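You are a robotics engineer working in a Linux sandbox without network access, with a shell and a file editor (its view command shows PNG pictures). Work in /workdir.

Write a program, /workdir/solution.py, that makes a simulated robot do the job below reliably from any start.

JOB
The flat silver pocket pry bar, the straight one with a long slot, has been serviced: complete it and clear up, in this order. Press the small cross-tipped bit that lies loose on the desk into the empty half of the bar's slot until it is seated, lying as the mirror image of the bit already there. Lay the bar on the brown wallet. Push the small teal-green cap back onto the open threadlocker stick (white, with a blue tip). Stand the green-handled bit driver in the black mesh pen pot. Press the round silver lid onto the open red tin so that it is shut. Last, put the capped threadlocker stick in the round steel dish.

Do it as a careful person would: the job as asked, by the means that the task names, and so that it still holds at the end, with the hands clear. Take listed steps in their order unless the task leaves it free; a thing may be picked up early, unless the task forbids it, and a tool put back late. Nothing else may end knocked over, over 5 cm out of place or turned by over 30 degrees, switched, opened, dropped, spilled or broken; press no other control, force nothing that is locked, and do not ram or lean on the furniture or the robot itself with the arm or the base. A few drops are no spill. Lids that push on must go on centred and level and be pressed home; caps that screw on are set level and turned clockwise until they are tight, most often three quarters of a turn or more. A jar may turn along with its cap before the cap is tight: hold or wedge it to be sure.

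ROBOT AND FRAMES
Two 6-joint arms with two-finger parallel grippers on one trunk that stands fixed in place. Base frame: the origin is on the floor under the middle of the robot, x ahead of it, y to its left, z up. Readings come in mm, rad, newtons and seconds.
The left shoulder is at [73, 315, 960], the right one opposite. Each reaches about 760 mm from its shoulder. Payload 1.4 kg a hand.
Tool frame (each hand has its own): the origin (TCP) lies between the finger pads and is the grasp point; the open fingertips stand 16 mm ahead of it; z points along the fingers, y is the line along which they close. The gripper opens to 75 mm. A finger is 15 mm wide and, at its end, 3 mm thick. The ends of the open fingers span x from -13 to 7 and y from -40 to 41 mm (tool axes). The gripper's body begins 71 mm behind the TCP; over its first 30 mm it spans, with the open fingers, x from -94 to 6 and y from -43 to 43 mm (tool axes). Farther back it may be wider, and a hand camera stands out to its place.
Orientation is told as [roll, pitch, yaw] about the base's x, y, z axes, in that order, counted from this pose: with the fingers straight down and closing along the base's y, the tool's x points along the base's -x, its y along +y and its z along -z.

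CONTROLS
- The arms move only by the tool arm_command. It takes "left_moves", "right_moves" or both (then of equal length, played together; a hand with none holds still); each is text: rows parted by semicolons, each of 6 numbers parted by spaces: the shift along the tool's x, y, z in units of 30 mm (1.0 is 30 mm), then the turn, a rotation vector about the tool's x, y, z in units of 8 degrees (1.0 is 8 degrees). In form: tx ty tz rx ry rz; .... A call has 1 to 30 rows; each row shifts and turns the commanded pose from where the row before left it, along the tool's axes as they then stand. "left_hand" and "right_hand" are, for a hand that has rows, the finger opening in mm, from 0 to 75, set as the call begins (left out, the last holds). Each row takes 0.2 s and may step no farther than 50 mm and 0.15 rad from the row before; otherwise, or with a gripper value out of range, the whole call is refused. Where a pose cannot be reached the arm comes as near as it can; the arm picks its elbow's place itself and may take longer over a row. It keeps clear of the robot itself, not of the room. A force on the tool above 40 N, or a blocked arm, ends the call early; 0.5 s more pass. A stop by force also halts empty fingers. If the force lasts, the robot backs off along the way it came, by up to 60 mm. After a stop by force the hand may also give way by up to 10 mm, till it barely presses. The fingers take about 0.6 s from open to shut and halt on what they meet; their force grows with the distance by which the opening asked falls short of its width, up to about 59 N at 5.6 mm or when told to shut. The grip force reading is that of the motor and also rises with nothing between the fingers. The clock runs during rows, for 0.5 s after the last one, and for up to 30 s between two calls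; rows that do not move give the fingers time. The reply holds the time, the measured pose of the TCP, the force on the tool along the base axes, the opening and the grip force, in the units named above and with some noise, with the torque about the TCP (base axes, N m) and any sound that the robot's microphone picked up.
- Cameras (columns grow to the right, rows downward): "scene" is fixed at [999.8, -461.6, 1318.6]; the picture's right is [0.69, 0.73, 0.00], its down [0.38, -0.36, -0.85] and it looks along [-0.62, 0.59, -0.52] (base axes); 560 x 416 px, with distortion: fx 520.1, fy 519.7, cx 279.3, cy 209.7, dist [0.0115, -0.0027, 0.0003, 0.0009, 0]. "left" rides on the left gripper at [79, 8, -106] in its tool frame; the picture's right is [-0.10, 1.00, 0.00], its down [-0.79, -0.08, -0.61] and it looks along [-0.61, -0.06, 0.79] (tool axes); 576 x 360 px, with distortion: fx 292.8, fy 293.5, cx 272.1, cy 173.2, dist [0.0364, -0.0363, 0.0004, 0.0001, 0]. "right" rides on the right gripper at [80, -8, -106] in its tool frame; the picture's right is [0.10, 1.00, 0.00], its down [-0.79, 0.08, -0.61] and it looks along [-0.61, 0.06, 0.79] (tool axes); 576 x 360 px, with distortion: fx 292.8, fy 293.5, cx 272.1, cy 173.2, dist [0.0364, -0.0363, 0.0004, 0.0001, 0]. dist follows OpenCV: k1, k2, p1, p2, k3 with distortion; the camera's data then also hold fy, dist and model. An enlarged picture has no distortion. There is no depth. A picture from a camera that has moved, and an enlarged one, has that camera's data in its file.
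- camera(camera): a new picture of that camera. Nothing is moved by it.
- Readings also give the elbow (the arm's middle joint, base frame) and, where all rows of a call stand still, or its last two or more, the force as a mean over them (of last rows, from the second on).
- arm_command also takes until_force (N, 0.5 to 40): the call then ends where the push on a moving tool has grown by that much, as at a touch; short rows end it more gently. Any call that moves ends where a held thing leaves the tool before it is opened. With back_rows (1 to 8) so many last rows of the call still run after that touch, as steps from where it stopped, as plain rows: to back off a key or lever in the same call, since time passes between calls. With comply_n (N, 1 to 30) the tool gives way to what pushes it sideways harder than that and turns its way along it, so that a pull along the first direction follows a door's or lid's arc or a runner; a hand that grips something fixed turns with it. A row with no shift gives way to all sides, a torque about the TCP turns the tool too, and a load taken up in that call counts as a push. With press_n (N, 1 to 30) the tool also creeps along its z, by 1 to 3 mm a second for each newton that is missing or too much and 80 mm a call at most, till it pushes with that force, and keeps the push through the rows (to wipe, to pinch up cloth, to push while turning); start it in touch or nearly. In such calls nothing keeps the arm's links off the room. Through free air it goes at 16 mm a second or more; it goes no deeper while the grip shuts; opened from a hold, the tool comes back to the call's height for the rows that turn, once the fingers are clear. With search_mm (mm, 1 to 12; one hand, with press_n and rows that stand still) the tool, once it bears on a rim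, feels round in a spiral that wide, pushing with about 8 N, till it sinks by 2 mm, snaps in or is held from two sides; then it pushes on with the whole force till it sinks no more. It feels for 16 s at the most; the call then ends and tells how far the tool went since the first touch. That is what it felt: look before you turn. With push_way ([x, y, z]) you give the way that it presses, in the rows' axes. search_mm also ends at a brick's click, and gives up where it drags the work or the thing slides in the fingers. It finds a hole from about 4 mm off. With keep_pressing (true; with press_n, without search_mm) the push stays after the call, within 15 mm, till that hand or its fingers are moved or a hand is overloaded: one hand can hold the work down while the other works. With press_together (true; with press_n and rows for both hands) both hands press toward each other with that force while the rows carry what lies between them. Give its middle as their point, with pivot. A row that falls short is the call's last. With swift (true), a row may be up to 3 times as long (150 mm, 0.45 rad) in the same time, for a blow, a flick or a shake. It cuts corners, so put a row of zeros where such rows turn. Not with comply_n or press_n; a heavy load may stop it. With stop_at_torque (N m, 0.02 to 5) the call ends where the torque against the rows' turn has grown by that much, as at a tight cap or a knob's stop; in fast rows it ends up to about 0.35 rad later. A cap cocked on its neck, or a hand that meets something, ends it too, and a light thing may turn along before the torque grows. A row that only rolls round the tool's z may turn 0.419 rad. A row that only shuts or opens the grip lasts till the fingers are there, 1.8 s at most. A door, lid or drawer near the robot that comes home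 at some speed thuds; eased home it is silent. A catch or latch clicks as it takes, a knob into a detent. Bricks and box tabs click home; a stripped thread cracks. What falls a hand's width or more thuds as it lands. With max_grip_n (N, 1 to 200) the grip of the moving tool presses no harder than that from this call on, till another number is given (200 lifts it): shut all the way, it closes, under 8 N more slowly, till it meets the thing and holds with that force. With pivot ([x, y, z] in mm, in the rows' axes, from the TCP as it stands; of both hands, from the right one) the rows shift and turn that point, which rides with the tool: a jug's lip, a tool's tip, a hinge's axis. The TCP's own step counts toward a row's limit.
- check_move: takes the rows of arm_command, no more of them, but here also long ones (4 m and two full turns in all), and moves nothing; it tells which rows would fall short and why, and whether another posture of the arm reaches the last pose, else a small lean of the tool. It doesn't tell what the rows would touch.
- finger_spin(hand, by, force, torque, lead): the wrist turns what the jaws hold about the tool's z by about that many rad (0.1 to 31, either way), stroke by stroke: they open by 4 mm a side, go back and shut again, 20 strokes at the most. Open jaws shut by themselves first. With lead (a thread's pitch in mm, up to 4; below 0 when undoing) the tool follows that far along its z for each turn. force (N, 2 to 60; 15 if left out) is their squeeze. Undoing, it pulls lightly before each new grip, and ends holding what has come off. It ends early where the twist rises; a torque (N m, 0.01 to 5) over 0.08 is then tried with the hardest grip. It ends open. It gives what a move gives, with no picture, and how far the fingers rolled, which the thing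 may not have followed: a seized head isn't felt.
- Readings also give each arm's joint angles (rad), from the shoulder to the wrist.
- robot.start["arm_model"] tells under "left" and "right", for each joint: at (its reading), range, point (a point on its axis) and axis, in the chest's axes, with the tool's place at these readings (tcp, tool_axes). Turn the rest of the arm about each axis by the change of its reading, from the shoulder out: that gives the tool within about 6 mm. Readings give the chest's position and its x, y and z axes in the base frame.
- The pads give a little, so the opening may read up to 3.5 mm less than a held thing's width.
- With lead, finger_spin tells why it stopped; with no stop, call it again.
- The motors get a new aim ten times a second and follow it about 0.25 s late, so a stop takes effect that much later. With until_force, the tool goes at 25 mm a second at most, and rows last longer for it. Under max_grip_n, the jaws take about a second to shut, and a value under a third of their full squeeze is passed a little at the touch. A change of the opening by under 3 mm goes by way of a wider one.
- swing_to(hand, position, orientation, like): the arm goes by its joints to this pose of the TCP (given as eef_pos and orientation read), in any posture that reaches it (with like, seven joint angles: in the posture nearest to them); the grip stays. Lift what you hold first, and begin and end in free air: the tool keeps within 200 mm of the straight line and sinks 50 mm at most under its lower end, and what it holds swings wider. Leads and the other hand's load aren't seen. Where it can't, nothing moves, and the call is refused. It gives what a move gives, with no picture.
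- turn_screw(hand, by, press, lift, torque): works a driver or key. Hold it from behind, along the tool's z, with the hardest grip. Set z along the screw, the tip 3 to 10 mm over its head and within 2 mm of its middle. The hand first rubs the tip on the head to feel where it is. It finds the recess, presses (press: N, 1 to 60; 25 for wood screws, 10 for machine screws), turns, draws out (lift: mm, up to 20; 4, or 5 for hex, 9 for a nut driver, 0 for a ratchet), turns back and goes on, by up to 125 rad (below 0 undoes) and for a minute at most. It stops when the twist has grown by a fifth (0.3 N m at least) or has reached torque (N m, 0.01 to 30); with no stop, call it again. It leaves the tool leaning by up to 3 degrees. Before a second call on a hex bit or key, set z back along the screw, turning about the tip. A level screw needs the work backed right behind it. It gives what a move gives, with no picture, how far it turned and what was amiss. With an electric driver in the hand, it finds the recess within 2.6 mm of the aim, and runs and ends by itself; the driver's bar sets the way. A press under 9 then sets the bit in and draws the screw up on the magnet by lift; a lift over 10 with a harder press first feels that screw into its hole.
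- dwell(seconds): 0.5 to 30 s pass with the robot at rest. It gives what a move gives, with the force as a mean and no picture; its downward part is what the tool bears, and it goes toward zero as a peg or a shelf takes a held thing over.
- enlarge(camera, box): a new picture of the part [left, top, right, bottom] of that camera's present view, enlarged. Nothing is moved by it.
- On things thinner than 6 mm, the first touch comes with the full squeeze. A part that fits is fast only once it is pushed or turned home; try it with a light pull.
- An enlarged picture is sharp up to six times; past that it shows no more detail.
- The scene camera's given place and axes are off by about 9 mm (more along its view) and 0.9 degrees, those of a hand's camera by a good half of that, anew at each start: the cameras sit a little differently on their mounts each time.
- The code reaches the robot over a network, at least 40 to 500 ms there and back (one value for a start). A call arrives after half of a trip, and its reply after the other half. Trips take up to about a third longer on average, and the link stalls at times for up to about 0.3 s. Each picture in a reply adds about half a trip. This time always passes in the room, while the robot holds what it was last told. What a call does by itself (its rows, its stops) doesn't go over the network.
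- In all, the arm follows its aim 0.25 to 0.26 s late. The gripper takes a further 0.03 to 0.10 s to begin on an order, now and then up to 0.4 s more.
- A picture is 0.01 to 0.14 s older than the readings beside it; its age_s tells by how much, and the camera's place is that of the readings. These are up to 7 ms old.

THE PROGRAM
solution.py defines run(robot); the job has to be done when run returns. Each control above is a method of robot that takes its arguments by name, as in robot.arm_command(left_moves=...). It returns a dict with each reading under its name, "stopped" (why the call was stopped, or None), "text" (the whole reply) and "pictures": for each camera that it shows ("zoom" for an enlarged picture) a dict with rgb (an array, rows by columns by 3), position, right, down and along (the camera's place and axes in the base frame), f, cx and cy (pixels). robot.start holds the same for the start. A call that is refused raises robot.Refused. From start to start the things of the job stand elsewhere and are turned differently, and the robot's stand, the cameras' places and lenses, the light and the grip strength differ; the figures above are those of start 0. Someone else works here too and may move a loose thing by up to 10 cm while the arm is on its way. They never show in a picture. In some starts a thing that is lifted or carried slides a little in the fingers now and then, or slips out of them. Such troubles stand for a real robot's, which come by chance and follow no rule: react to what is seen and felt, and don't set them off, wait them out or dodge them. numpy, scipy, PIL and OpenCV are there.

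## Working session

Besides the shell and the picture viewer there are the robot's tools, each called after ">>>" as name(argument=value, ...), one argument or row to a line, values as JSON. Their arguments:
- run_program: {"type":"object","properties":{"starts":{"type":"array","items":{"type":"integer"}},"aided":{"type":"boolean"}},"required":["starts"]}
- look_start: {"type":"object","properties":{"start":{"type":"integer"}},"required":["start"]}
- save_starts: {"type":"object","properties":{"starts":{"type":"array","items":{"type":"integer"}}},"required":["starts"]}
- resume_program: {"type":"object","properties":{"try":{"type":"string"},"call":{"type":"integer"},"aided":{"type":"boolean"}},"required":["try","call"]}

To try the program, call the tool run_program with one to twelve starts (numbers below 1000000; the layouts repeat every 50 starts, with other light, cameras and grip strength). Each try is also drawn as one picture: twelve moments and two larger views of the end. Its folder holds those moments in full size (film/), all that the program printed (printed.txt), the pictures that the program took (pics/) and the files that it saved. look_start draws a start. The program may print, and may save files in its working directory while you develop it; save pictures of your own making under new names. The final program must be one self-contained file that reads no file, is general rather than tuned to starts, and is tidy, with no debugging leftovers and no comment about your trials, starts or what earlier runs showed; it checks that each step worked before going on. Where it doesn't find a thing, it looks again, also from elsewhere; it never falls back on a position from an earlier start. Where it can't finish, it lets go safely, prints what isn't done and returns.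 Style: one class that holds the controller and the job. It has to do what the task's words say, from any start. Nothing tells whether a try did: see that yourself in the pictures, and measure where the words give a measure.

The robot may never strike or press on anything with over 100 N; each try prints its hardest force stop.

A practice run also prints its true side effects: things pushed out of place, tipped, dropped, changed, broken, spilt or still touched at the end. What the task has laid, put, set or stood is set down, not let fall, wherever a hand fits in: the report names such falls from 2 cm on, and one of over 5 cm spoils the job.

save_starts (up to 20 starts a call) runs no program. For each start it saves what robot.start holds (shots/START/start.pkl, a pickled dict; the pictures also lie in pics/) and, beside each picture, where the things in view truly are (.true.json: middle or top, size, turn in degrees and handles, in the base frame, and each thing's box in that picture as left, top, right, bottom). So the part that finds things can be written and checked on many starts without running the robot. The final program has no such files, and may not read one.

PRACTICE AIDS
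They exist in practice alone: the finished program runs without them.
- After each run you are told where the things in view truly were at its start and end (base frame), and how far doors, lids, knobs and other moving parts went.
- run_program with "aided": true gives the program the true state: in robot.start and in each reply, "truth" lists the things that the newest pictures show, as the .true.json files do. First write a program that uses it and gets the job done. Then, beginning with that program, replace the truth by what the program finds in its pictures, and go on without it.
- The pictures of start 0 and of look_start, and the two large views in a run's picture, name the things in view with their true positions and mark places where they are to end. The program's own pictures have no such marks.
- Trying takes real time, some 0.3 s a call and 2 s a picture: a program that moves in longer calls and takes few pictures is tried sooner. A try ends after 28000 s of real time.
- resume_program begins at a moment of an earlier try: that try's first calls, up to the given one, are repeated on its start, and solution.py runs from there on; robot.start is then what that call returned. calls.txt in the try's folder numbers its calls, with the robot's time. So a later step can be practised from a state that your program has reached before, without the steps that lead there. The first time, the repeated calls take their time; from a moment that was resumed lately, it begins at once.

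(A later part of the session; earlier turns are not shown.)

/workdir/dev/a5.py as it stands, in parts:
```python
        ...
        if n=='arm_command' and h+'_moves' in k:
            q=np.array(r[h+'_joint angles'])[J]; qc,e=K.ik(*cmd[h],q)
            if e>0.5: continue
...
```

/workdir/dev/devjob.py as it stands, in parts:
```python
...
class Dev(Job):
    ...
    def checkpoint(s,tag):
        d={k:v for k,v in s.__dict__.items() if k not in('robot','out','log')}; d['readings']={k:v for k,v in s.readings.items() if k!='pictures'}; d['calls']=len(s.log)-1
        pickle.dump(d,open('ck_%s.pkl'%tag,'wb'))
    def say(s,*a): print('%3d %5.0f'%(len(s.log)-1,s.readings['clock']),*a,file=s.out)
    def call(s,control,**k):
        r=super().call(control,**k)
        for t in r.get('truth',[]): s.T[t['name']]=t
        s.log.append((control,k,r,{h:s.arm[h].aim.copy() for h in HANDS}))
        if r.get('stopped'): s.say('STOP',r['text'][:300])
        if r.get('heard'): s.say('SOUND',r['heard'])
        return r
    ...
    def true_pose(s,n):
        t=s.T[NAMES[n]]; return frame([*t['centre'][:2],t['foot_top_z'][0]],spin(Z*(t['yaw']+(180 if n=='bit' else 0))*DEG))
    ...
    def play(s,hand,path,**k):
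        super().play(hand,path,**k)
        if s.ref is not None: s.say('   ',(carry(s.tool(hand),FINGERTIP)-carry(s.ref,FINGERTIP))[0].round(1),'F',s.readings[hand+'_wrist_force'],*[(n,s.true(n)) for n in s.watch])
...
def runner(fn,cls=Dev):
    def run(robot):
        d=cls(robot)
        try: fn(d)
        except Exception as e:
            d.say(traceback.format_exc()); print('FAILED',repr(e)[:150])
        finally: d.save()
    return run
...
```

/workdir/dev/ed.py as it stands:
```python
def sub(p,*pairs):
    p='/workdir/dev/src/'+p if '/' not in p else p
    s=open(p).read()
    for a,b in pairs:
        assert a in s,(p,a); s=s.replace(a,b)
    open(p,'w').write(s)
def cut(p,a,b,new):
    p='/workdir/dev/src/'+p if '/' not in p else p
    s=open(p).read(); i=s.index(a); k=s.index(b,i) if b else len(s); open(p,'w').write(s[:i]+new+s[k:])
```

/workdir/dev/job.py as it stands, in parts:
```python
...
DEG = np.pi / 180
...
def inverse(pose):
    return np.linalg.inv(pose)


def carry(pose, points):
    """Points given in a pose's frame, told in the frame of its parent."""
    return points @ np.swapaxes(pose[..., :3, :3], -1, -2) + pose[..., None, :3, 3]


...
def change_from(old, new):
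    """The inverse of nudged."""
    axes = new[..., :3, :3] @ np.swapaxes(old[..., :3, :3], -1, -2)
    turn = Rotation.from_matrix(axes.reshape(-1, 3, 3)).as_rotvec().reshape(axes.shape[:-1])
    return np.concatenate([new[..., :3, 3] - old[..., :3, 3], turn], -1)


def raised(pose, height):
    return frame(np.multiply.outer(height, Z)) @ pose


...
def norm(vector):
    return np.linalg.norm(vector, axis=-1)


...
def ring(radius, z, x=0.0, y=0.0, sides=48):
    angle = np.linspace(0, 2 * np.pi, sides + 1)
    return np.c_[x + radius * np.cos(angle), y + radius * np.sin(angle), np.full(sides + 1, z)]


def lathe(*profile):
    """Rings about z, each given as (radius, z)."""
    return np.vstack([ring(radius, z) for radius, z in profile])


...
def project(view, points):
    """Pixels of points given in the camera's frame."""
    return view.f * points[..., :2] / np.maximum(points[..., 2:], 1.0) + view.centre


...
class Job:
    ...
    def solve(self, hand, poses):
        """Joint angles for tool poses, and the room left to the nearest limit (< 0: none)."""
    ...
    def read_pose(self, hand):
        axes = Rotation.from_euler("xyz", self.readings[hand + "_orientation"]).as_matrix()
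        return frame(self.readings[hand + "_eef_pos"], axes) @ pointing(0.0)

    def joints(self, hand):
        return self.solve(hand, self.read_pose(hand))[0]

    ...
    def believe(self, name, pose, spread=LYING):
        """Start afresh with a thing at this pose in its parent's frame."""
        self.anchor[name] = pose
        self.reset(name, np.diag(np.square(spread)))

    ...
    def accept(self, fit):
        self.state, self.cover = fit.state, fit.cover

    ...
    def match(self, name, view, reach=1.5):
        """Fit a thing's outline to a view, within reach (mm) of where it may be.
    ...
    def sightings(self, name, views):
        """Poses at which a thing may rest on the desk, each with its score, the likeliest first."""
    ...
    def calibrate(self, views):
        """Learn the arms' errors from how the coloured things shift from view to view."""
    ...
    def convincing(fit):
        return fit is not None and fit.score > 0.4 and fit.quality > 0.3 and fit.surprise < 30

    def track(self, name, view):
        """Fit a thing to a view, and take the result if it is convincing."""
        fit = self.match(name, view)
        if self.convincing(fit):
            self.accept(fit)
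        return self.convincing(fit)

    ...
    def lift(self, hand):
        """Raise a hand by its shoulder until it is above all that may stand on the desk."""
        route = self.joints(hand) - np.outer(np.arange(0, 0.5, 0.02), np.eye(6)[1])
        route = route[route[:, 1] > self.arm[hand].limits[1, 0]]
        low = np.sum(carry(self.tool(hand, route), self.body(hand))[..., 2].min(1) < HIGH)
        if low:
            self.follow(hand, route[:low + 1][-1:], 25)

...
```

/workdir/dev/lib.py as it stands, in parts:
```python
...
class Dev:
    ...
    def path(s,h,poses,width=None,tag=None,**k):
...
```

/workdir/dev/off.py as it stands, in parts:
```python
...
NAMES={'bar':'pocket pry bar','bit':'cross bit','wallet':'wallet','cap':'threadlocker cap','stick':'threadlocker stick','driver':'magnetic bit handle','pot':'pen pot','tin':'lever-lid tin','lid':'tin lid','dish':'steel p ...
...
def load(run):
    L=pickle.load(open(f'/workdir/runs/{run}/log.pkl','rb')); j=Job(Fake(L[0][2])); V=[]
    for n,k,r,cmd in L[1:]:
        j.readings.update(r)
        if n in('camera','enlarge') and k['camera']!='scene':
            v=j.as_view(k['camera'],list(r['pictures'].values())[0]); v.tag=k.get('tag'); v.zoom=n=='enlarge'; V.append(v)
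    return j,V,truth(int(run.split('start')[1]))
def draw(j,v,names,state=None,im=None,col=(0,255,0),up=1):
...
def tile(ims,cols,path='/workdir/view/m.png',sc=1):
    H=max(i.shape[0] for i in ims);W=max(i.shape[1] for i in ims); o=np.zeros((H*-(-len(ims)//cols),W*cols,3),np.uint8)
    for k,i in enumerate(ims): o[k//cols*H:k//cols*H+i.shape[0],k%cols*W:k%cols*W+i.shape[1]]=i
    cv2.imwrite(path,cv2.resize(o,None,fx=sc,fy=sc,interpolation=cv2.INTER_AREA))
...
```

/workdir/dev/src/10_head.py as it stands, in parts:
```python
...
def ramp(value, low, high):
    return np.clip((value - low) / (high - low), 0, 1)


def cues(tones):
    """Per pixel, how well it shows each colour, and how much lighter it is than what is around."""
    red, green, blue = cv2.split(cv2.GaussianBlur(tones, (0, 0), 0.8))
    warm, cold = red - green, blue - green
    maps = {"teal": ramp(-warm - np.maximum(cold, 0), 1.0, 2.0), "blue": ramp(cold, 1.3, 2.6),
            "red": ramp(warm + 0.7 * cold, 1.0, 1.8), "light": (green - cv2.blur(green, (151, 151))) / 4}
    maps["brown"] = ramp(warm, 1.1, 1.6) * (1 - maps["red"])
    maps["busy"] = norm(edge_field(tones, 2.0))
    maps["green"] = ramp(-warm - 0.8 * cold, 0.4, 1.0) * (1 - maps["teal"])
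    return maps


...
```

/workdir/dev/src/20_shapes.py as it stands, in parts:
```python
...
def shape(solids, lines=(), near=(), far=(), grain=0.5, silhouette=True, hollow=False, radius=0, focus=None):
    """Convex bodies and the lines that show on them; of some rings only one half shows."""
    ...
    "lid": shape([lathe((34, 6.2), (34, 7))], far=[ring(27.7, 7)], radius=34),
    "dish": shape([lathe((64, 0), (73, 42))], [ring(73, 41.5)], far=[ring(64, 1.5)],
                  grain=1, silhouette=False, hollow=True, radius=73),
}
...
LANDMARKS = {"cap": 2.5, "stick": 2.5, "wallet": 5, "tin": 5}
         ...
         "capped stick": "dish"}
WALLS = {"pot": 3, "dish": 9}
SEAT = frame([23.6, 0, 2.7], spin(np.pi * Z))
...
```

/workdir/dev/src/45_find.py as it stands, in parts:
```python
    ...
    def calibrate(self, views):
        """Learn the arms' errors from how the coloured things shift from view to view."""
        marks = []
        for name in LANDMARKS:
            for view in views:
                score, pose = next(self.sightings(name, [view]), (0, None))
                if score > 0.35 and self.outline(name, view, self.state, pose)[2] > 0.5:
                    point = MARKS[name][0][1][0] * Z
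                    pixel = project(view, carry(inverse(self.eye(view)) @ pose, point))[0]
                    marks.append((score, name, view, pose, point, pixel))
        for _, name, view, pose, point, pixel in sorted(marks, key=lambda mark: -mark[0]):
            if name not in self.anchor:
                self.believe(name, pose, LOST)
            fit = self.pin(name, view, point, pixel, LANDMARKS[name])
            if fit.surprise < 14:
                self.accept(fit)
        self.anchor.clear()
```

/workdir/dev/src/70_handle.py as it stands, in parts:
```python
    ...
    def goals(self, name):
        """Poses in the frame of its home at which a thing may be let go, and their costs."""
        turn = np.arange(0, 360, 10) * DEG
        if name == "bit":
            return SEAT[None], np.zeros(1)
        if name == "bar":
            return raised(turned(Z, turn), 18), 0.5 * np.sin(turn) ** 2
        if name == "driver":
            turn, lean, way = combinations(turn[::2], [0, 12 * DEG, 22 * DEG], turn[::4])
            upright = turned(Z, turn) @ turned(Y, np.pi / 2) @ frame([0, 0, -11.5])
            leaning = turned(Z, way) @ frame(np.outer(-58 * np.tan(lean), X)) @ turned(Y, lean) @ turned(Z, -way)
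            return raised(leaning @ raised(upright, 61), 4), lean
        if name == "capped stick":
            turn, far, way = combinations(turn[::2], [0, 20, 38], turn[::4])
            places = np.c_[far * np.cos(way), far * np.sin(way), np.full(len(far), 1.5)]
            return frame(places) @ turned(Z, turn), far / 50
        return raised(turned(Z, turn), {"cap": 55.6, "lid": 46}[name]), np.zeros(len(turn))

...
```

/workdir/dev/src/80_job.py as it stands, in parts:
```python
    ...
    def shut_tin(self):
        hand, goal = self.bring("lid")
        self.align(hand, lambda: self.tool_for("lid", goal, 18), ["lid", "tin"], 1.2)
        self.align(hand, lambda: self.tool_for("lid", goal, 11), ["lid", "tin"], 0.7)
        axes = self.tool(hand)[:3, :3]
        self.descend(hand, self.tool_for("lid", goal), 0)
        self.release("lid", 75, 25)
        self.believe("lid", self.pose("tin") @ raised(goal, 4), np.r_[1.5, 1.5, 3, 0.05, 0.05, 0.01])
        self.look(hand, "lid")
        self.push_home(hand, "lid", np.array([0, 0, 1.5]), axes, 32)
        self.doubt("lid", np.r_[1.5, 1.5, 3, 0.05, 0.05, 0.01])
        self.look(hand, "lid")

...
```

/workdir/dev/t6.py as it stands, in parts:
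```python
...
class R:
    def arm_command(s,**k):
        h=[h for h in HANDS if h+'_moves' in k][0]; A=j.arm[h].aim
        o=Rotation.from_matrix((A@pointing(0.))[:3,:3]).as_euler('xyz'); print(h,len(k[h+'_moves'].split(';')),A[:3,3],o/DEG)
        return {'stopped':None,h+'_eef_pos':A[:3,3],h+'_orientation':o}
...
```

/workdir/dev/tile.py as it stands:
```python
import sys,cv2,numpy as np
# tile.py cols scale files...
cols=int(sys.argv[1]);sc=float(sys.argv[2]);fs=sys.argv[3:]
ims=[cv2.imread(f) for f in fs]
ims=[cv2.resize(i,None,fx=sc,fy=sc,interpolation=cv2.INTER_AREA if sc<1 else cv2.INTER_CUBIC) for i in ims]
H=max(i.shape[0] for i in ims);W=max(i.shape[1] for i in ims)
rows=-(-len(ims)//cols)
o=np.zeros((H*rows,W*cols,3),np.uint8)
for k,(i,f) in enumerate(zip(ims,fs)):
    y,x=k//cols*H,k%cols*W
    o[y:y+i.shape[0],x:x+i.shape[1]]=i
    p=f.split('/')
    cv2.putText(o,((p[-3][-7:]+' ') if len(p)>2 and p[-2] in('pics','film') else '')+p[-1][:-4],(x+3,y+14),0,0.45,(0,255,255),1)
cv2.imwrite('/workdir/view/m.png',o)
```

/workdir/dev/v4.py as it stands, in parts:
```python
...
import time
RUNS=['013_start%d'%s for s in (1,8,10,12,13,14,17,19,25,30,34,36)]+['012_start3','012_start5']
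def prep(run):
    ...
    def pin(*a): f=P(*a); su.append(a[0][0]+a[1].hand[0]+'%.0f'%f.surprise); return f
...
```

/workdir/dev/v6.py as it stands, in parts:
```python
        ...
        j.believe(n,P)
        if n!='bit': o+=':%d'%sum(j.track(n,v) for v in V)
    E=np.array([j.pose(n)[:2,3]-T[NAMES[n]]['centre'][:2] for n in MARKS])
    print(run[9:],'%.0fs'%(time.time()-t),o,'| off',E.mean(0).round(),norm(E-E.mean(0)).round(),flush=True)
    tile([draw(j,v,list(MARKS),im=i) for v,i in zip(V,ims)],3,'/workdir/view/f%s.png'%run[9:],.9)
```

View /workdir/view/m.png

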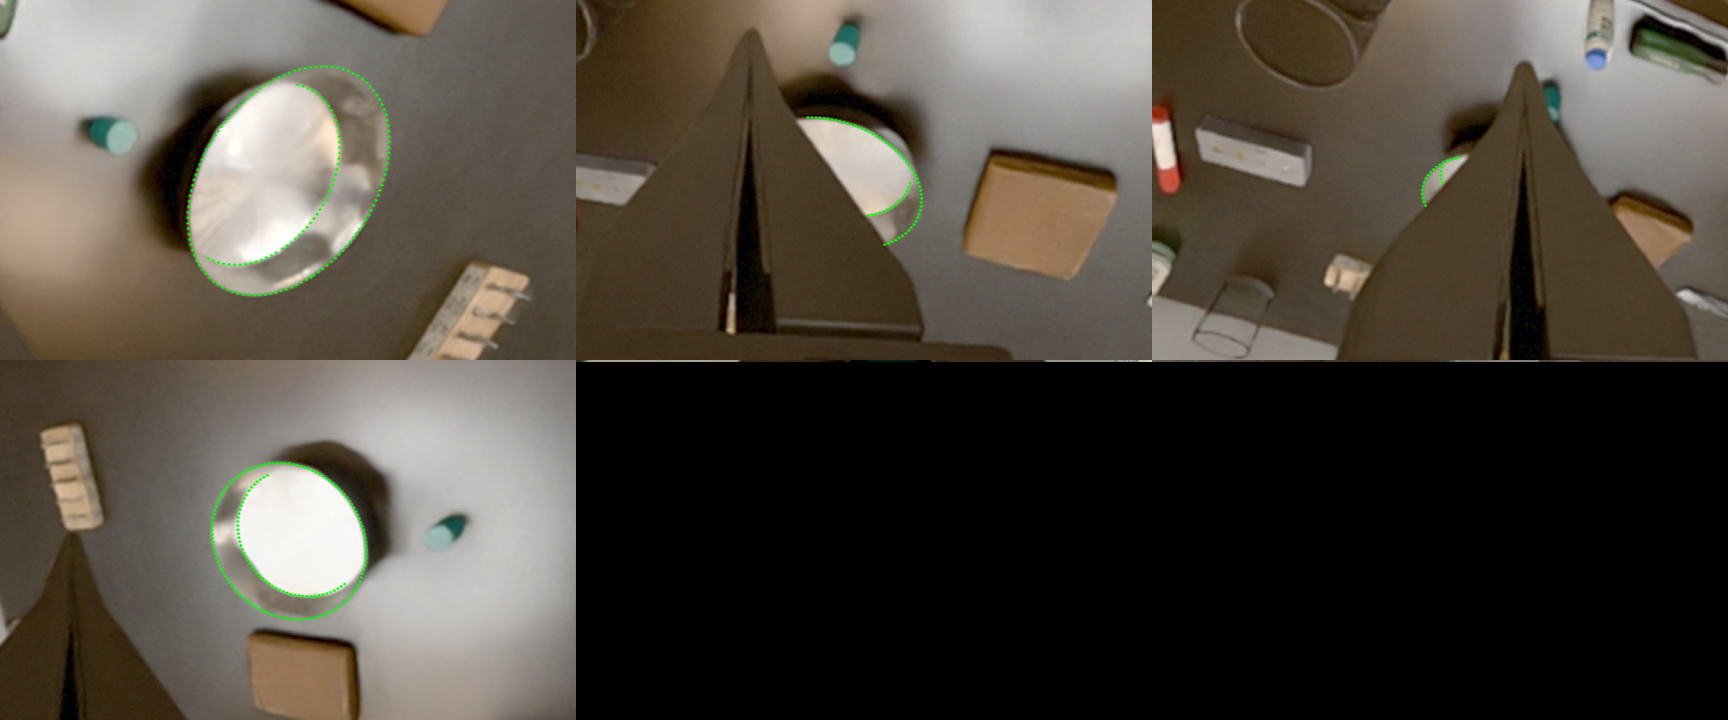

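```bash
cd /workdir; python - <<'E'
import sys; sys.path.insert(0,'dev')
from ed import *
sub('20_shapes.py',('''"dish": shape([lathe((64, 0), (73, 42))], [ring(73, 41.5)], far=[ring(64, 1.5)],
                  grain=1, silhouette=False, hollow=True, radius=73),''','''"dish": shape([lathe((62, 0), (74, 42))], [ring(73.8, 41.5)], far=[ring(62, 13.5)],
                  grain=1, silhouette=False, hollow=True, radius=74),'''),('"dish": 9}','"dish": 12}'))
sub('70_handle.py',("np.full(len(far), 1.5)","np.full(len(far), 13.5)"),('"lid": 46}','"lid": 54.5}'),("[0, 20, 38]","[0, 18, 36]"))
sub('80_job.py',('goal, 18), ["lid"','goal, 13), ["lid"'),('goal, 11), ["lid"','goal, 5.5), ["lid"'),('raised(goal, 4), np.r_[1.5, 1.5, 3,','goal, np.r_[1.5, 1.5, 1.5,'))
sub('/workdir/dev/v4.py',("['012_start3','012_start5']","['012_start3','012_start5','015_start12','015_start5','014_start3']"))
E
cd dev; cat > v11.py <<'E'
from v4 import *
rows=[]
for run in RUNS:
    j,V,T=prep(run)
    for n in NAMES:
        if NAMES[n] in T: j.believe(n,true_pose(T,n),LOST*[.01,.01,1,1,1,1])
    # calibrate with the truth
    M=[]
    for n in ('stick','tin','wallet','cap'):
        for v in V:
            for sc,pose in islice(j.sightings(n,[v]),1) if False else []: pass
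    S=j.anchor.copy(); j.anchor={}
    if run=='015_start12':
        L=dict(LANDMARKS); del LANDMARKS['cap']; j.calibrate(V); LANDMARKS.update(L)
    else: j.calibrate(V)
    for n in ('dish','tin','wallet','stick','cap','driver'):
        C=list(islice(j.sightings(n,V),4)); 
        P=min(C,key=lambda c:norm(c[1][:2,3]-T[NAMES[n]]['centre'][:2]))[1]; j.believe(n,P); [j.track(n,v) for v in V]
    for i,v in enumerate(V):
        lin=v.rgb.astype(float)
        m=cv2.erode((v.free==0).astype(np.uint8),np.ones((31,31)))>0; m[:200]=0; m[-15:]=0
        g=np.median(lin[m],0); r={'run':run,'i':i,'g':g}
        for n,pt in dict(cap=[0,0,22],driver=[-48,0,18],wallet=[0,0,18],stick=[0,0,67]).items():
            px=project(v,carry(inverse(j.eye(v))@j.pose(n),np.array([pt],float)))[0].round().astype(int)
            if (px>5).all() and (px<v.size-5).all() and v.free[px[1],px[0]]>.9: r[n]=lin[px[1]-1:px[1]+2,px[0]-1:px[0]+2].mean((0,1))
        rows.append(r)
pickle.dump(rows,open('col.pkl','wb'))
E
timeout 500 python v11.py; python - <<'E'
import pickle,numpy as np
import matplotlib; matplotlib.use('Agg')
import matplotlib.pyplot as plt
R=pickle.load(open('/workdir/dev/col.pkl','rb'))
f,ax=plt.subplots(1,3,figsize=(16,5.5))
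G=np.array([r['g'] for r in R]); ax[0].scatter(G[:,0]/G[:,1],G[:,2]/G[:,1],c=np.arange(len(G))//4,cmap='tab20'); print(np.median(G,0))
for n,c in dict(cap='c',driver='g',wallet='orange',stick='b').items():
    for k in (1,2):
        P=[]
        for a in range(0,len(R),4):
            g=np.mean([r['g'] for r in R[a:a+4]],0)
            for r in R[a:a+4]:
                if n in r:
                    t=np.sqrt(r[n]*(1 if k==1 else g[1]/g*[1.2,1,.85])+4); P.append([t[0]-t[1],t[2]-t[1]])
        P=np.array(P); ax[k].scatter(*P.T,c=c,s=10); ax[k].grid(True)
plt.tight_layout(); plt.savefig('/workdir/view/m.png',dpi=90)
E
```

```text
Traceback (most recent call last):
  File "<stdin>", line 2, in <module>
ModuleNotFoundError: No module named 'matplotlib'
```

```bash
cd /workdir/dev; cat > plot.py <<'E'
import numpy as np, cv2
def scatter(sets,xr,yr,size=(600,520),step=1):
    im=np.full((size[1],size[0],3),255,np.uint8)
    f=lambda p:(int((p[0]-xr[0])/(xr[1]-xr[0])*size[0]),int((yr[1]-p[1])/(yr[1]-yr[0])*size[1]))
    for x in np.arange(np.ceil(xr[0]/step)*step,xr[1],step): cv2.line(im,f((x,yr[0])),f((x,yr[1])),(215,)*3); cv2.putText(im,'%g'%round(x,2),(f((x,0))[0],size[1]-4),0,.4,(0,0,0))
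    for y in np.arange(np.ceil(yr[0]/step)*step,yr[1],step): cv2.line(im,f((xr[0],y)),f((xr[1],y)),(215,)*3); cv2.putText(im,'%g'%round(y,2),(2,f((0,y))[1]),0,.4,(0,0,0))
    for P,c in sets:
        for p in P: cv2.circle(im,f(p),3,c,-1)
    return im
E
python - <<'E'
import pickle,numpy as np,cv2
from plot import scatter
R=pickle.load(open('/workdir/dev/col.pkl','rb'))
G=np.array([r['g'] for r in R]); print(np.median(G,0),G.min(0),G.max(0)); rng=np.random.default_rng(1)
ims=[scatter([(np.c_[G[a:a+4,0]/G[a:a+4,1],G[a:a+4,2]/G[a:a+4,1]],[int(x) for x in rng.integers(0,230,3)]) for a in range(0,len(G),4)],(.9,1.7),(.5,1.1),step=.1)]
for k in (1,2):
    S=[]
    for n,c in dict(cap=(200,200,0),driver=(0,140,0),wallet=(0,120,255),stick=(255,0,0)).items():
        P=[]
        for a in range(0,len(R),4):
            g=np.mean([r['g'] for r in R[a:a+4]],0)
            for r in R[a:a+4]:
                if n in r:
                    t=np.sqrt(r[n]*(1 if k==1 else g[1]/g*[1.2,1,.8])+4); P.append([t[0]-t[1],t[2]-t[1]])
        S.append((P,c))
    ims.append(scatter(S,(-7,4),(-4,7)))
cv2.imwrite('/workdir/view/m.png',np.hstack(ims))
E
```

```text
[34. 29. 21.] [6. 5. 2.] [72. 67. 64.]
```

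View /workdir/view/m.png

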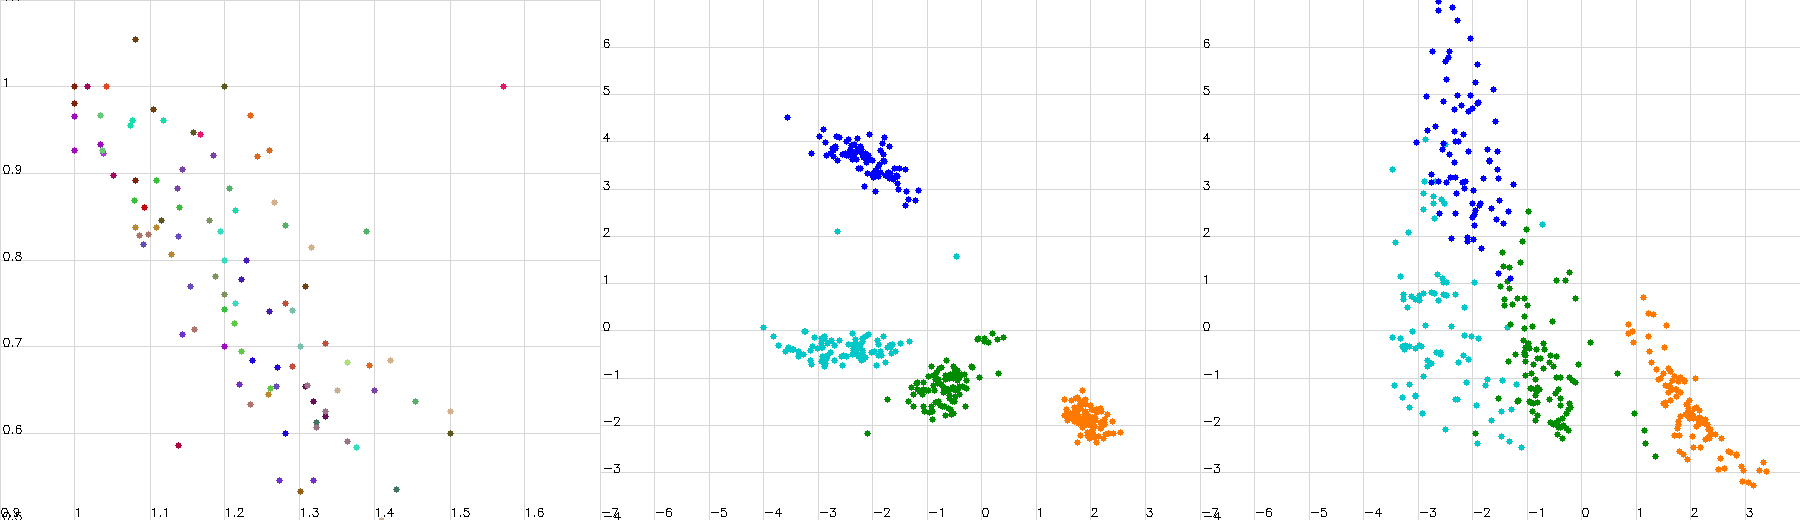

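```bash
cd /workdir; python - <<'E'
import sys; sys.path.insert(0,'dev')
from ed import *
sub('10_head.py',("ramp(-warm - np.maximum(cold, 0), 1.0, 2.0)","ramp(-warm - 1.3 * abs(cold + 0.25), 0.7, 1.7)"))
cut('45_find.py',"        for _, name, view, pose, point, pixel in sorted(",None,'''        start, best = SimpleNamespace(state=self.state, cover=self.cover), (-1, None)
        for last in LANDMARKS:
            self.state, self.cover, support = start.state.copy(), start.cover.copy(), 0
            for _, name, view, pose, point, pixel in sorted(marks, key=lambda mark: (mark[1] == last, -mark[0])):
                if name not in self.anchor:
                    self.believe(name, pose, LOST)
                fit = self.pin(name, view, point, pixel, LANDMARKS[name])
                if fit.surprise < 14:
                    self.accept(fit)
                    support += 14 - fit.surprise
            self.anchor.clear()
            if support > best[0]:
                best = support, SimpleNamespace(state=self.state, cover=self.cover)
        self.accept(best[1])
''')
sub('45_find.py',('''from how the coloured things shift from view to view."""''','''from how the coloured things shift from view to view.

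        One kind of landmark may be mistaken, so each in turn is left to the last.
        """'''))
sub('/workdir/dev/v6.py',("o+=':%d'%sum(j.track(n,v) for v in V)","F=[]; [(F.append(j.match(n,v)),j.convincing(F[-1]) and j.accept(F[-1])) for v in V]; F=[f for f in F if f and f.share>.5]; o+=':%d/%d,%.0f'%(sum(map(j.convincing,F)),len(F),100*np.mean([f.score for f in F] or [0]))"),
("""    tile([draw(j,v""","""    0 and tile([draw(j,v"""))
E
cd dev; (timeout 550 python v6.py 0 1 2 3 4 5 6 7 > a.txt 2>&1 &  timeout 550 python v6.py 8 9 10 11 12 13 14 15 16 > b.txt 2>&1; wait); cat a.txt b.txt | sed 's/\[0[^]]*\]//'
```

```text
1 21s  cap 74/0:6/6,80 sti 59/27:7/7,72 wal 70/0:6/6,88 tin 53/0:6/6,86 lid 67/37:7/7,90 dis 72/30:6/6,79 pot 51/0:4/4,75 dri 64/44:5/5,60 bar 59/30[1.15 1.08 True]:6/7,69 bit 50/23 | off [-9.  4.] [1. 1. 1. 2. 3. 4. 3. 5. 5. 3.]
8 17s  cap 74/0:6/6,81 sti 41/25:5/5,65 wal 63/0:7/7,87 tin 50/0:6/6,83 lid 67/43:7/7,88 dis 73/24:0/4,61 pot 52/0:4/4,74 dri 59/33:5/5,63 bar 58/33[1.11 1.03 True]:6/7,68 bit 51/28 | off [3. 4.] [ 4.  3.  2.  4.  4. 23.  4.  6.  5.  3.]
10 23s  cap 77/0:5/5,80 sti 49/27:6/6,71 wal 69/31:7/7,83 tin 56/21:6/6,82 lid 64/42:4/4,90 dis 75/35:5/5,84 pot 57/20:6/6,76 dri 60/46:5/6,56 bar 58/24[1.13 1.10 True]:6/6,71 bit 36/29 | off [-15.   1.] [1. 1. 1. 2. 3. 3. 3. 7. 6. 3.]
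12 16s  cap 64/0:4/5,86 sti 63/27:5/5,73 wal 64/24:6/6,88 tin 53/0:6/6,85 lid 63/38:6/6,91 dis 73/31:6/6,85 pot 52/21:4/4,76 dri 58/34:6/7,60 bar 61/24[1.22 1.15 True]:5/5,73 bit 60/24 | off [-10.   2.] [1. 1. 1. 2. 3. 2. 3. 5. 6. 3.]
13 19s  cap 61/0:6/6,74 sti 64/27:5/6,78 wal 71/0:6/6,87 tin 57/0:6/6,80 lid 66/40:6/6,93 dis 71/25:4/4,80 pot 52/22:4/4,75 dri 61/34:5/5,66 bar 62/28[1.21 1.07 True]:4/4,73 bit 61/27 | off [-9.  3.] [2. 3. 3. 1. 3. 4. 7. 2. 6. 4.]
14 19s  cap 72/0:4/5,80 sti 54/27:6/6,67 wal 70/26:6/6,87 tin 53/0:7/7,83 lid 67/43:5/5,91 dis 75/42:6/6,86 pot 55/21:3/3,75 dri 57/34:5/5,52 bar 65/31[1.09 0.98 True]:4/5,69 bit 44/32 | off [-19.   0.] [3. 2. 5. 3. 3. 3. 5. 5. 5. 2.]
17 19s  cap 76/0:4/5,81 sti 54/27:6/6,68 wal 68/23:6/6,90 tin 53/0:6/6,83 lid 64/43:4/4,91 dis 75/33:5/5,82 pot 47/24:5/5,72 dri 57/33:5/7,51 bar 59/27[1.24 1.14 True]:6/7,71 bit 54/29 | off [1. 6.] [2. 1. 2. 2. 2. 1. 3. 2. 3. 1.]
19 21s  cap 76/0:5/6,78 sti 62/23:6/6,73 wal 68/0:6/6,87 tin 47/0:5/5,79 lid 65/42:7/7,88 dis 74/25:6/6,81 pot 59/22:4/4,80 dri 54/32:6/6,63 bar 56/28[1.04 0.96 True]:4/6,66 bit 51/26 | off [-16.  -5.] [2. 4. 4. 3. 3. 6. 4. 1. 6. 3.]
25 19s  cap 72/0:5/6,77 sti 69/27:5/5,73 wal 68/25:7/7,90 tin 59/0:6/6,85 lid 66/42:5/5,91 dis 71/31:6/6,73 pot 59/25:6/6,81 dri 56/32:5/6,54 bar 64/33[1.17 1.11 True]:5/5,73 bit 50/30 | off [-12.   4.] [2. 2. 2. 3. 4. 3. 4. 2. 6. 2.]
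30 15s  cap 71/0:6/6,81 sti 65/28:5/5,77 wal 69/0:6/6,86 tin 55/0:6/6,84 lid 67/44:7/7,89 dis 70/29:5/5,83 pot 58/0:3/3,77 dri 58/36:6/7,67 bar 59/29[1.11 0.98 True]:6/6,68 bit 39/24 | off [-12.   1.] [2. 1. 2. 2. 2. 3. 5. 3. 8. 3.]
34 25s  cap 68/0:6/6,76 sti 64/27:6/6,77 wal 65/21:6/6,89 tin 53/0:6/6,82 lid 66/38:7/7,89 dis 72/26:6/6,78 pot 46/20:4/4,72 dri 54/35:6/6,62 bar 57/38[1.17 1.09 True]:5/5,72 ***1 bit 40/45 | off [ 3. -5.] [2. 3. 1. 3. 3. 4. 5. 2. 7. 3.]
36 18s  cap 72/0:6/6,81 sti 56/27:5/5,73 wal 62/27:6/7,83 tin 56/20:6/6,83 lid 65/42:5/5,93 dis 75/33:4/4,85 pot 55/23:5/5,78 dri 54/33:5/6,59 bar 65/34[1.13 1.05 True]:5/5,70 bit 52/27 | off [ 2. -2.] [3. 2. 4. 4. 3. 4. 5. 5. 8. 5.]
3 20s  cap 75/0:6/6,83 sti 70/27:6/6,80 wal 68/0:7/7,89 tin 47/21:6/6,81 lid 67/38:7/7,90 dis 74/23:4/4,85 pot 53/22:6/6,77 dri 58/34:7/7,63 bar 62/32[1.14 1.07 True]:6/7,67 bit 50/26 | off [-1. -3.] [2. 4. 5. 3. 3. 4. 3. 3. 7. 4.]
5 19s  cap 72/0:5/5,80 sti 59/27:5/6,69 wal 73/32:7/7,86 tin 53/0:5/5,80 lid 58/44:4/4,76 dis 71/34:5/5,82 pot 54/0:3/3,70 dri 60/43:5/5,61 bar 58/28[1.07 1.00 True]:6/6,69 bit 41/30 | off [-9.  4.] [2. 4. 5. 2. 2. 3. 6. 3. 7. 5.]
12 18s  cap 66/0:6/6,85 sti 53/27:5/5,76 wal 63/23:6/6,87 tin 54/0:6/6,86 lid 62/42:6/6,91 dis 74/31:6/6,86 pot 48/0:4/4,77 dri 59/33:7/7,66 bar 59/25[1.21 1.13 True]:5/5,73 bit 57/30 | off [-7.  4.] [1. 1. 2. 2. 2. 2. 2. 2. 3. 3.]
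5 19s  cap 76/0:5/5,78 sti 59/27:6/6,70 wal 72/33:7/7,86 tin 49/0:5/5,78 lid 59/44:4/4,79 dis 73/36:5/5,83 pot 54/0:3/3,81 dri 59/42:5/5,64 bar 58/27[1.05 1.01 False]:6/7,67 bit 42/29 | off [-9.  4.] [2. 3. 6. 2. 3. 2. 6. 4. 6. 7.]
3 8s  cap 75/0:6/6,84 sti 71/27:6/6,78 wal 69/0:7/7,88 tin 48/21:6/6,81 lid 66/39:7/7,88 dis 71/22:5/5,82 pot 53/21:6/6,77 dri 58/35:7/7,64 bar 62/31[1.11 1.07 True]:6/7,65 bit 44/26 | off [ 2. -3.] [3. 4. 5. 3. 4. 4. 3. 2. 7. 4.]
```

```bash
cd /workdir; grep -h "match.* bit \|match.* bar " runs/014_start3/out.txt runs/015_start5/out.txt | cut -c1-120 | head -60; R=runs/015_start5/ov; F=$(grep "match.* bit " runs/015_start5/out.txt | awk '{printf "'$R'/%03d.jpg\n",$1}' | uniq | head -12); python dev/tile.py 4 0.75 $F
```

```text
 27    64 match l f815 bar sc0.61 q0.44 sh0.99 su8 est [477.  339.3 763.5] 132 0 true [482 340 764] -47 0
 27    64 match l f815 bar sc0.83 q0.79 sh0.99 su11 est [484.1 331.2 763.5] -48 0 true [482 340 764] -47 0
 29    69 match l f1357 bit sc0.51 q0.75 sh0.95 su0 est [413.4 206.4 763.2] 135 0 true [411 213 763] -45 0
 29    69 match l f1357 bit sc0.48 q0.40 sh0.93 su1 est [414.4 204.2 763.2] -40 0 true [411 213 763] -45 0
 32    74 match l f1488 bit sc0.73 q0.83 sh0.94 su1 est [413.6 206.2 763.2] 135 0 true [411 213 763] -45 0
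 34    78 match l f1444 bit sc0.69 q0.75 sh0.94 su0 est [413.7 206.1 763.2] 135 0 true [411 213 763] -45 0
 44    94 match l f1302 bit sc0.77 q0.84 sh0.94 su0 est [413.5 206.  763.2] 135 0 true [411 213 763] -45 0
 48   102 match l f1198 bit sc0.70 q0.67 sh0.49 su1 est [500.4 313.  794.9] 133 2 true [496 320 798] -48 3
 49   102 match l f579 bar sc0.85 q0.96 sh0.44 su7 est [485.4 331.9 763.5] -47 0 true [482 340 764] -47 0
 51   106 match l f1385 bit sc0.83 q0.76 sh0.47 su1 est [502.  313.9 778.3] 133 0 true [498 322 778] -48 4
 52   106 match l f543 bar sc0.82 q0.97 sh0.41 su2 est [485.6 331.8 763.5] -47 0 true [482 340 764] -47 0
 55   111 match l f1385 bit sc0.81 q0.73 sh0.47 su0 est [501.6 314.5 774.8] 133 1 true [498 323 774] -48 4
 56   111 match l f532 bar sc0.82 q0.96 sh0.40 su1 est [485.7 331.7 763.5] -47 0 true [482 340 764] -47 0
 58   114 match l f1403 bit sc0.85 q0.78 sh0.47 su0 est [501.2 314.4 774.9] 134 1 true [497 322 774] -47 4
 59   114 match l f532 bar sc0.86 q0.97 sh0.40 su0 est [485.7 331.7 763.5] -47 0 true [482 340 764] -47 0
 72   138 match l f1397 bit sc0.81 q0.78 sh0.47 su0 est [501.5 314.2 775.2] 134 1 true [498 322 774] -47 4
 73   138 match l f535 bar sc0.83 q0.97 sh0.40 su1 est [485.7 331.6 763.5] -47 0 true [482 340 764] -47 0
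 89   166 match l f1127 bit sc0.54 q0.55 sh0.90 su0 est [502.  314.  768.2] 133 1 true [498 323 770] -47 6
 89   166 match l f1127 bit sc0.53 q0.62 sh0.94 su0 est [502.1 313.9 768.3] 133 1 true [498 323 770] -47 6
106   194 match l f709 bar sc0.79 q0.96 sh0.61 su5 est [484.8 332.9 763.5] -47 0 true [481 340 764] -47 0
110   201 match l f664 bar sc0.68 q0.90 sh0.59 su5 est [484.8 332.8 763.5] -47 0 true [481 340 764] -47 0
112   204 match l f681 bar sc0.75 q0.91 sh0.59 su1 est [484.8 332.7 763.5] -47 0 true [481 340 764] -47 0
114   206 match l f643 bar sc0.71 q0.94 sh0.58 su1 est [484.8 332.7 763.5] -47 0 true [481 340 764] -47 0
116   209 match l f651 bar sc0.70 q0.94 sh0.58 su0 est [484.8 332.7 763.5] -47 0 true [481 340 764] -47 0
119   213 match l f647 bar sc0.71 q0.93 sh0.58 su1 est [484.8 332.7 763.5] -47 0 true [481 340 764] -47 0
123   224 match l f599 bar sc0.69 q0.87 sh0.48 su0 est [527.2 166.8 807.7] 48 1 true [521 176 810] 48 0
138   250 match l f644 bar sc0.82 q0.94 sh0.64 su0 est [539.2 159.9 781. ] 48 1 true [532 168 782] 48 0
 28    54 match l f785 bar sc0.61 q0.42 sh0.99 su7 est [394.4 343.5 763.5] 133 0 true [412 341 764] -47 0
 28    54 match l f785 bar sc0.83 q0.69 sh0.99 su11 est [401.4 335.9 763.5] -47 0 true [412 341 764] -47 0
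 30    58 match l f1325 bit sc0.56 q0.62 sh0.95 su0 est [332.5 212.1 763.2] 135 0 true [341 214 763] -45 0
 30    58 match l f1325 bit sc0.48 q0.39 sh0.94 su1 est [333.7 209.7 763.2] -40 0 true [341 214 763] -45 0
 33    62 match l f1358 bit sc0.69 q0.79 sh0.95 su1 est [332.6 212.5 763.2] 135 0 true [341 214 763] -45 0
 36    66 match l f1337 bit sc0.69 q0.79 sh0.94 su1 est [332.6 212.7 763.2] 135 0 true [341 214 763] -45 0
 39    69 match l f1390 bit sc0.70 q0.76 sh0.94 su0 est [332.6 212.7 763.2] 135 0 true [341 214 763] -45 0
 41    71 match l f1396 bit sc0.70 q0.74 sh0.94 su1 est [332.6 212.8 763.2] 135 0 true [341 214 763] -45 0
 47    78 match l f1214 bit sc0.80 q0.84 sh0.94 su0 est [332.4 212.7 763.2] 135 0 true [341 214 763] -45 0
 51    85 match l f1100 bit sc0.74 q0.67 sh0.54 su1 est [417.6 318.2 794.1] 133 2 true [426 319 798] -47 1
 52    85 match l f631 bar sc0.87 q0.97 sh0.31 su14 est [402.3 337.5 763.5] -47 0 true [412 341 764] -47 0
 55    89 match l f1271 bit sc0.77 q0.62 sh0.54 su0 est [418.5 320.5 777. ] 133 0 true [428 323 777] -47 2
 56    89 match l f582 bar sc0.86 q0.95 sh0.31 su1 est [402.4 337.4 763.5] -47 0 true [412 341 764] -47 0
 65   101 match l f1280 bit sc0.74 q0.55 sh0.53 su0 est [418.8 321.1 774.1] 133 0 true [428 324 773] -47 3
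 66   101 match l f576 bar sc0.86 q0.96 sh0.30 su1 est [402.4 337.5 763.5] -47 0 true [412 341 764] -47 0
 70   106 match l f1044 bit sc0.57 q0.56 sh0.94 su0 est [418.7 319.9 768.5] 133 0 true [428 323 770] -47 2
 70   106 match l f1044 bit sc0.54 q0.57 sh0.94 su0 est [419.2 319.4 768.3] 133 0 true [428 323 770] -47 2
 80   120 match l f669 bar sc0.80 q0.93 sh0.61 su2 est [401.4 338.5 763.5] -47 0 true [411 341 764] -47 0
 83   124 match l f621 bar sc0.71 q0.84 sh0.59 su0 est [401.4 338.5 763.5] -47 0 true [411 341 764] -47 0
 85   126 match l f593 bar sc0.67 q0.86 sh0.58 su2 est [401.4 338.5 763.5] -47 0 true [411 341 764] -47 0
 89   135 match l f556 bar sc0.63 q0.81 sh0.45 su0 est [474.5 156.4 807.6] 43 1 true [481 160 809] 43 1
 98   146 match l f618 bar sc0.82 q0.89 sh0.63 su0 est [477.4 153.4 782.1] 43 1 true [486 153 782] 43 0
```

View /workdir/view/m.png

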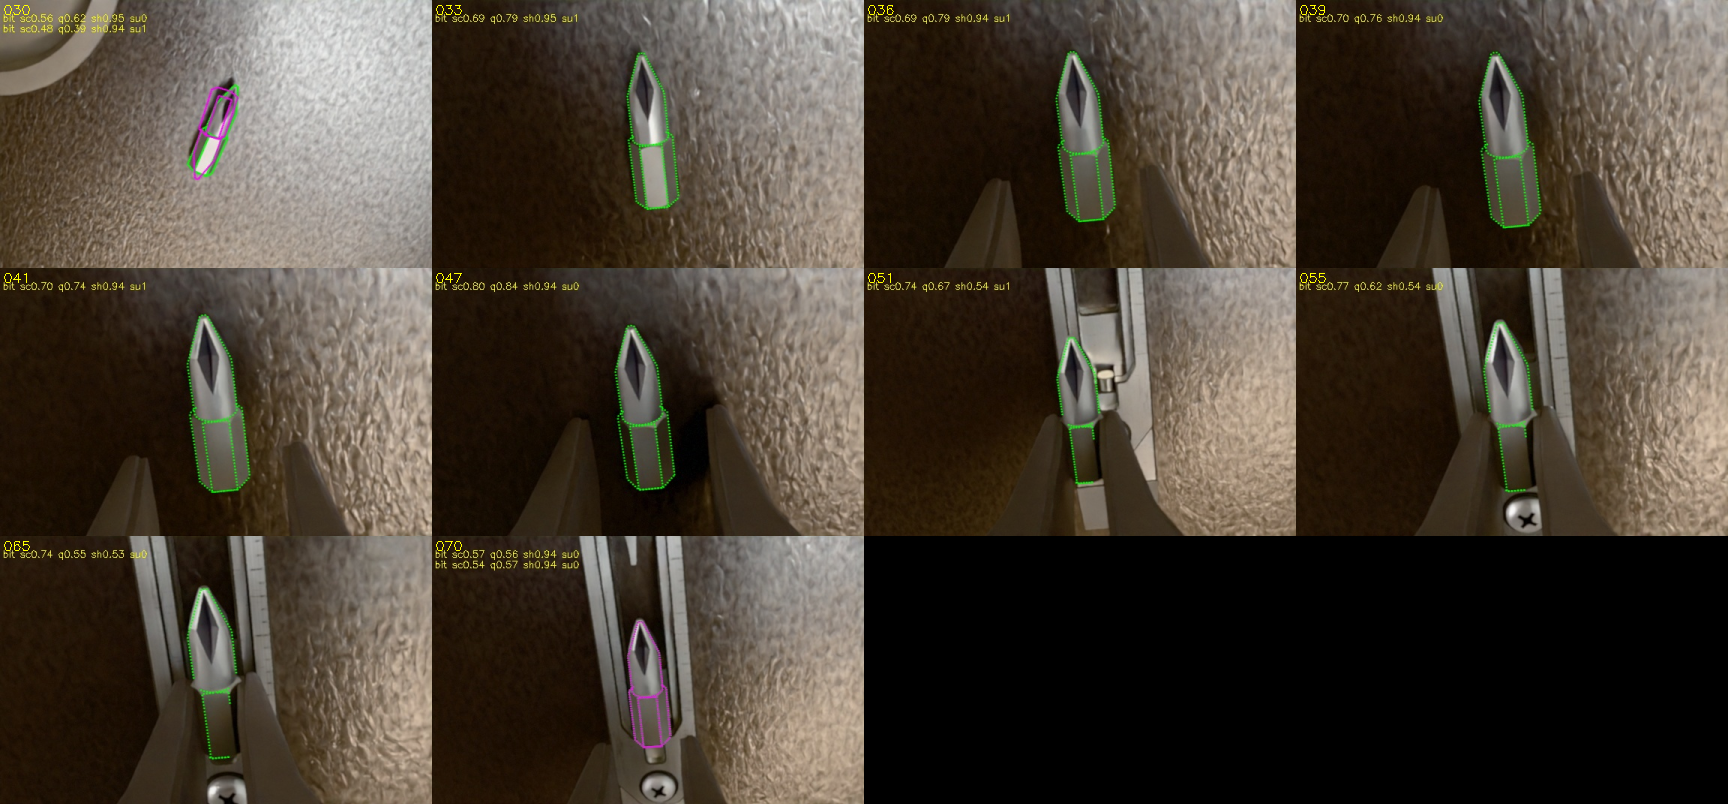

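```bash
cd /workdir; cp solution.py dev/stub.py; cat > solution.py <<'E'
import sys; sys.path.insert(0,'/workdir/dev')
from devjob import *
def test(d):
    h='right'
    def mid():
        q=d.solve(h,d.arm[h].aim)[0]; o=[]
        for s in (1,-1,1,-1):
            d.play(h,[q+s*4*DEG,q+s*2*DEG,q+s*DEG,q,q]); o.append(d.joints(h)-q)
        return (np.mean(o,0)/DEG).round(2)
    d.lift(h); d.say('mid',mid())
    r=d.robot.check_move(right_moves='0 0 0 0 0 0'); d.say({k:v for k,v in r.items() if k not in('pictures','truth')})
    d.robot.arm_command(right_moves='0.3 0.2 -0.2 0.1 0.2 0'); d.say('lost',mid())
    before=d.read_pose(h)
    r=d.call('swing_to',hand=h,position=list(d.readings[h+'_eef_pos']),orientation=list(d.readings[h+'_orientation']),like=list(d.readings[h+'_joint angles']))
    d.say(r['text'][:400]); d.say(change_from(before,d.read_pose(h)))
    d.arm[h].aim=before; d.say('sync',mid())
run=runner(test)
E
```

```text
(no output)
```

>>> run_program(
  starts=[5],
  aided=true,
)

```text
start 5: the program ran to its end; ended at 26 s after 16 calls; force stops 0; side effects: none; picture: runs/016_start5/film.png
truly, at the start (base frame, mm): pocket pry bar middle [412.0, 341.0, 764.0], turned -47.0 degrees; wallet middle [491.0, 156.0, 769.0], turned 43.0 degrees; threadlocker stick middle [431.0, -137.0, 794.0], turned -91.0 degrees; magnetic bit handle middle [370.0, -69.0, 771.0], turned 139.0 degrees; pen pot middle [606.0, -231.0, 809.0], turned -53.0 degrees; lever-lid tin middle [309.0, 84.0, 789.0], turned 139.0 degrees; steel parts dish middle [591.0, 24.0, 781.0], turned 42.0 degrees; tip-end screw middle [445.0, 305.0, 767.0], turned -47.0 degrees; pry bar cover plate middle [403.0, 350.0, 768.0], turned -47.0 degrees; flat bit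 middle [404.0, 349.0, 766.0], turned -47.0 degrees; notch screw middle [387.0, 368.0, 767.0], turned -47.0 degrees; socket-end screw middle [370.0, 386.0, 767.0], turned -47.0 degrees; cross bit middle [341.0, 214.0, 763.0], turned -45.0 degrees; tin lid middle [276.0, 177.0, 764.0], turned -45.0 degrees; threadlocker cap middle [503.0, -62.0, 772.0], turned -45.0 degrees; wristwatch middle [743.0, 474.0, 765.0], turned -48.0 degrees
truly, at the end (base frame, mm): pocket pry bar middle [412.0, 341.0, 764.0], turned -47.0 degrees; wallet middle [491.0, 156.0, 769.0], turned 43.0 degrees; threadlocker stick middle [431.0, -137.0, 794.0], turned -91.0 degrees; magnetic bit handle middle [370.0, -69.0, 771.0], turned 139.0 degrees; pen pot middle [606.0, -231.0, 809.0], turned -53.0 degrees; lever-lid tin middle [309.0, 84.0, 789.0], turned 139.0 degrees; steel parts dish middle [591.0, 24.0, 781.0], turned 42.0 degrees; tip-end screw middle [445.0, 305.0, 767.0], turned -47.0 degrees; pry bar cover plate middle [403.0, 350.0, 768.0], turned -47.0 degrees; flat bit middle [404.0, 349.0, 766.0], turned -47.0 degrees; notch screw middle [387.0, 368.0, 767.0], turned -47.0 degrees; socket-end screw middle [370.0, 386.0, 767.0], turned -47.0 degrees; cross bit middle [341.0, 214.0, 763.0], turned -45.0 degrees; tin lid middle [276.0, 177.0, 764.0], turned -45.0 degrees; threadlocker cap middle [503.0, -62.0, 772.0], turned -45.0 degrees; wristwatch middle [743.0, 474.0, 765.0], turned -48.0 degrees
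```

```bash
cd /workdir; cut -c1-700 runs/016_start5/out.txt
```

```text
  5     9 mid [-0.08  0.15 -0.04  0.13 -0.06 -0.02]
  5     9 {'stopped': None, 'text': 'every row is in reach', 'every row is in reach': ''}
  9    18 lost [ 1.19 -0.61  0.03  2.34  0.87  1.13]
 10    19 clock: 18.8
left_eef_pos: [398.2, 297.9, 884.9]
left_orientation: [-0.003, -0.005, -0.009]
left_wrist_force: [-0.2, 0.1, 0.3]
left_torque: [0.0, 0.02, -0.03]
left_width: 75.0
left_grasp_force: 0.0
left_joint angles: [0.005, 0.466, 0.0, 1.628, 1.042, 1.567, -0.003]
left_elbow: [197.0, 300.4, 1196.4]
right_eef_pos: [395.1, -293.2, 928.3]
right_orientation: [-0.01, -0.099, 0.01]
right_wrist_force: [1
 10    19 [ 0.2 -0.3  0.3  0.   0.   0. ]
 14    26 sync [ 0.07  0.03 -0.16  0.37 -0.03  0.07]
```

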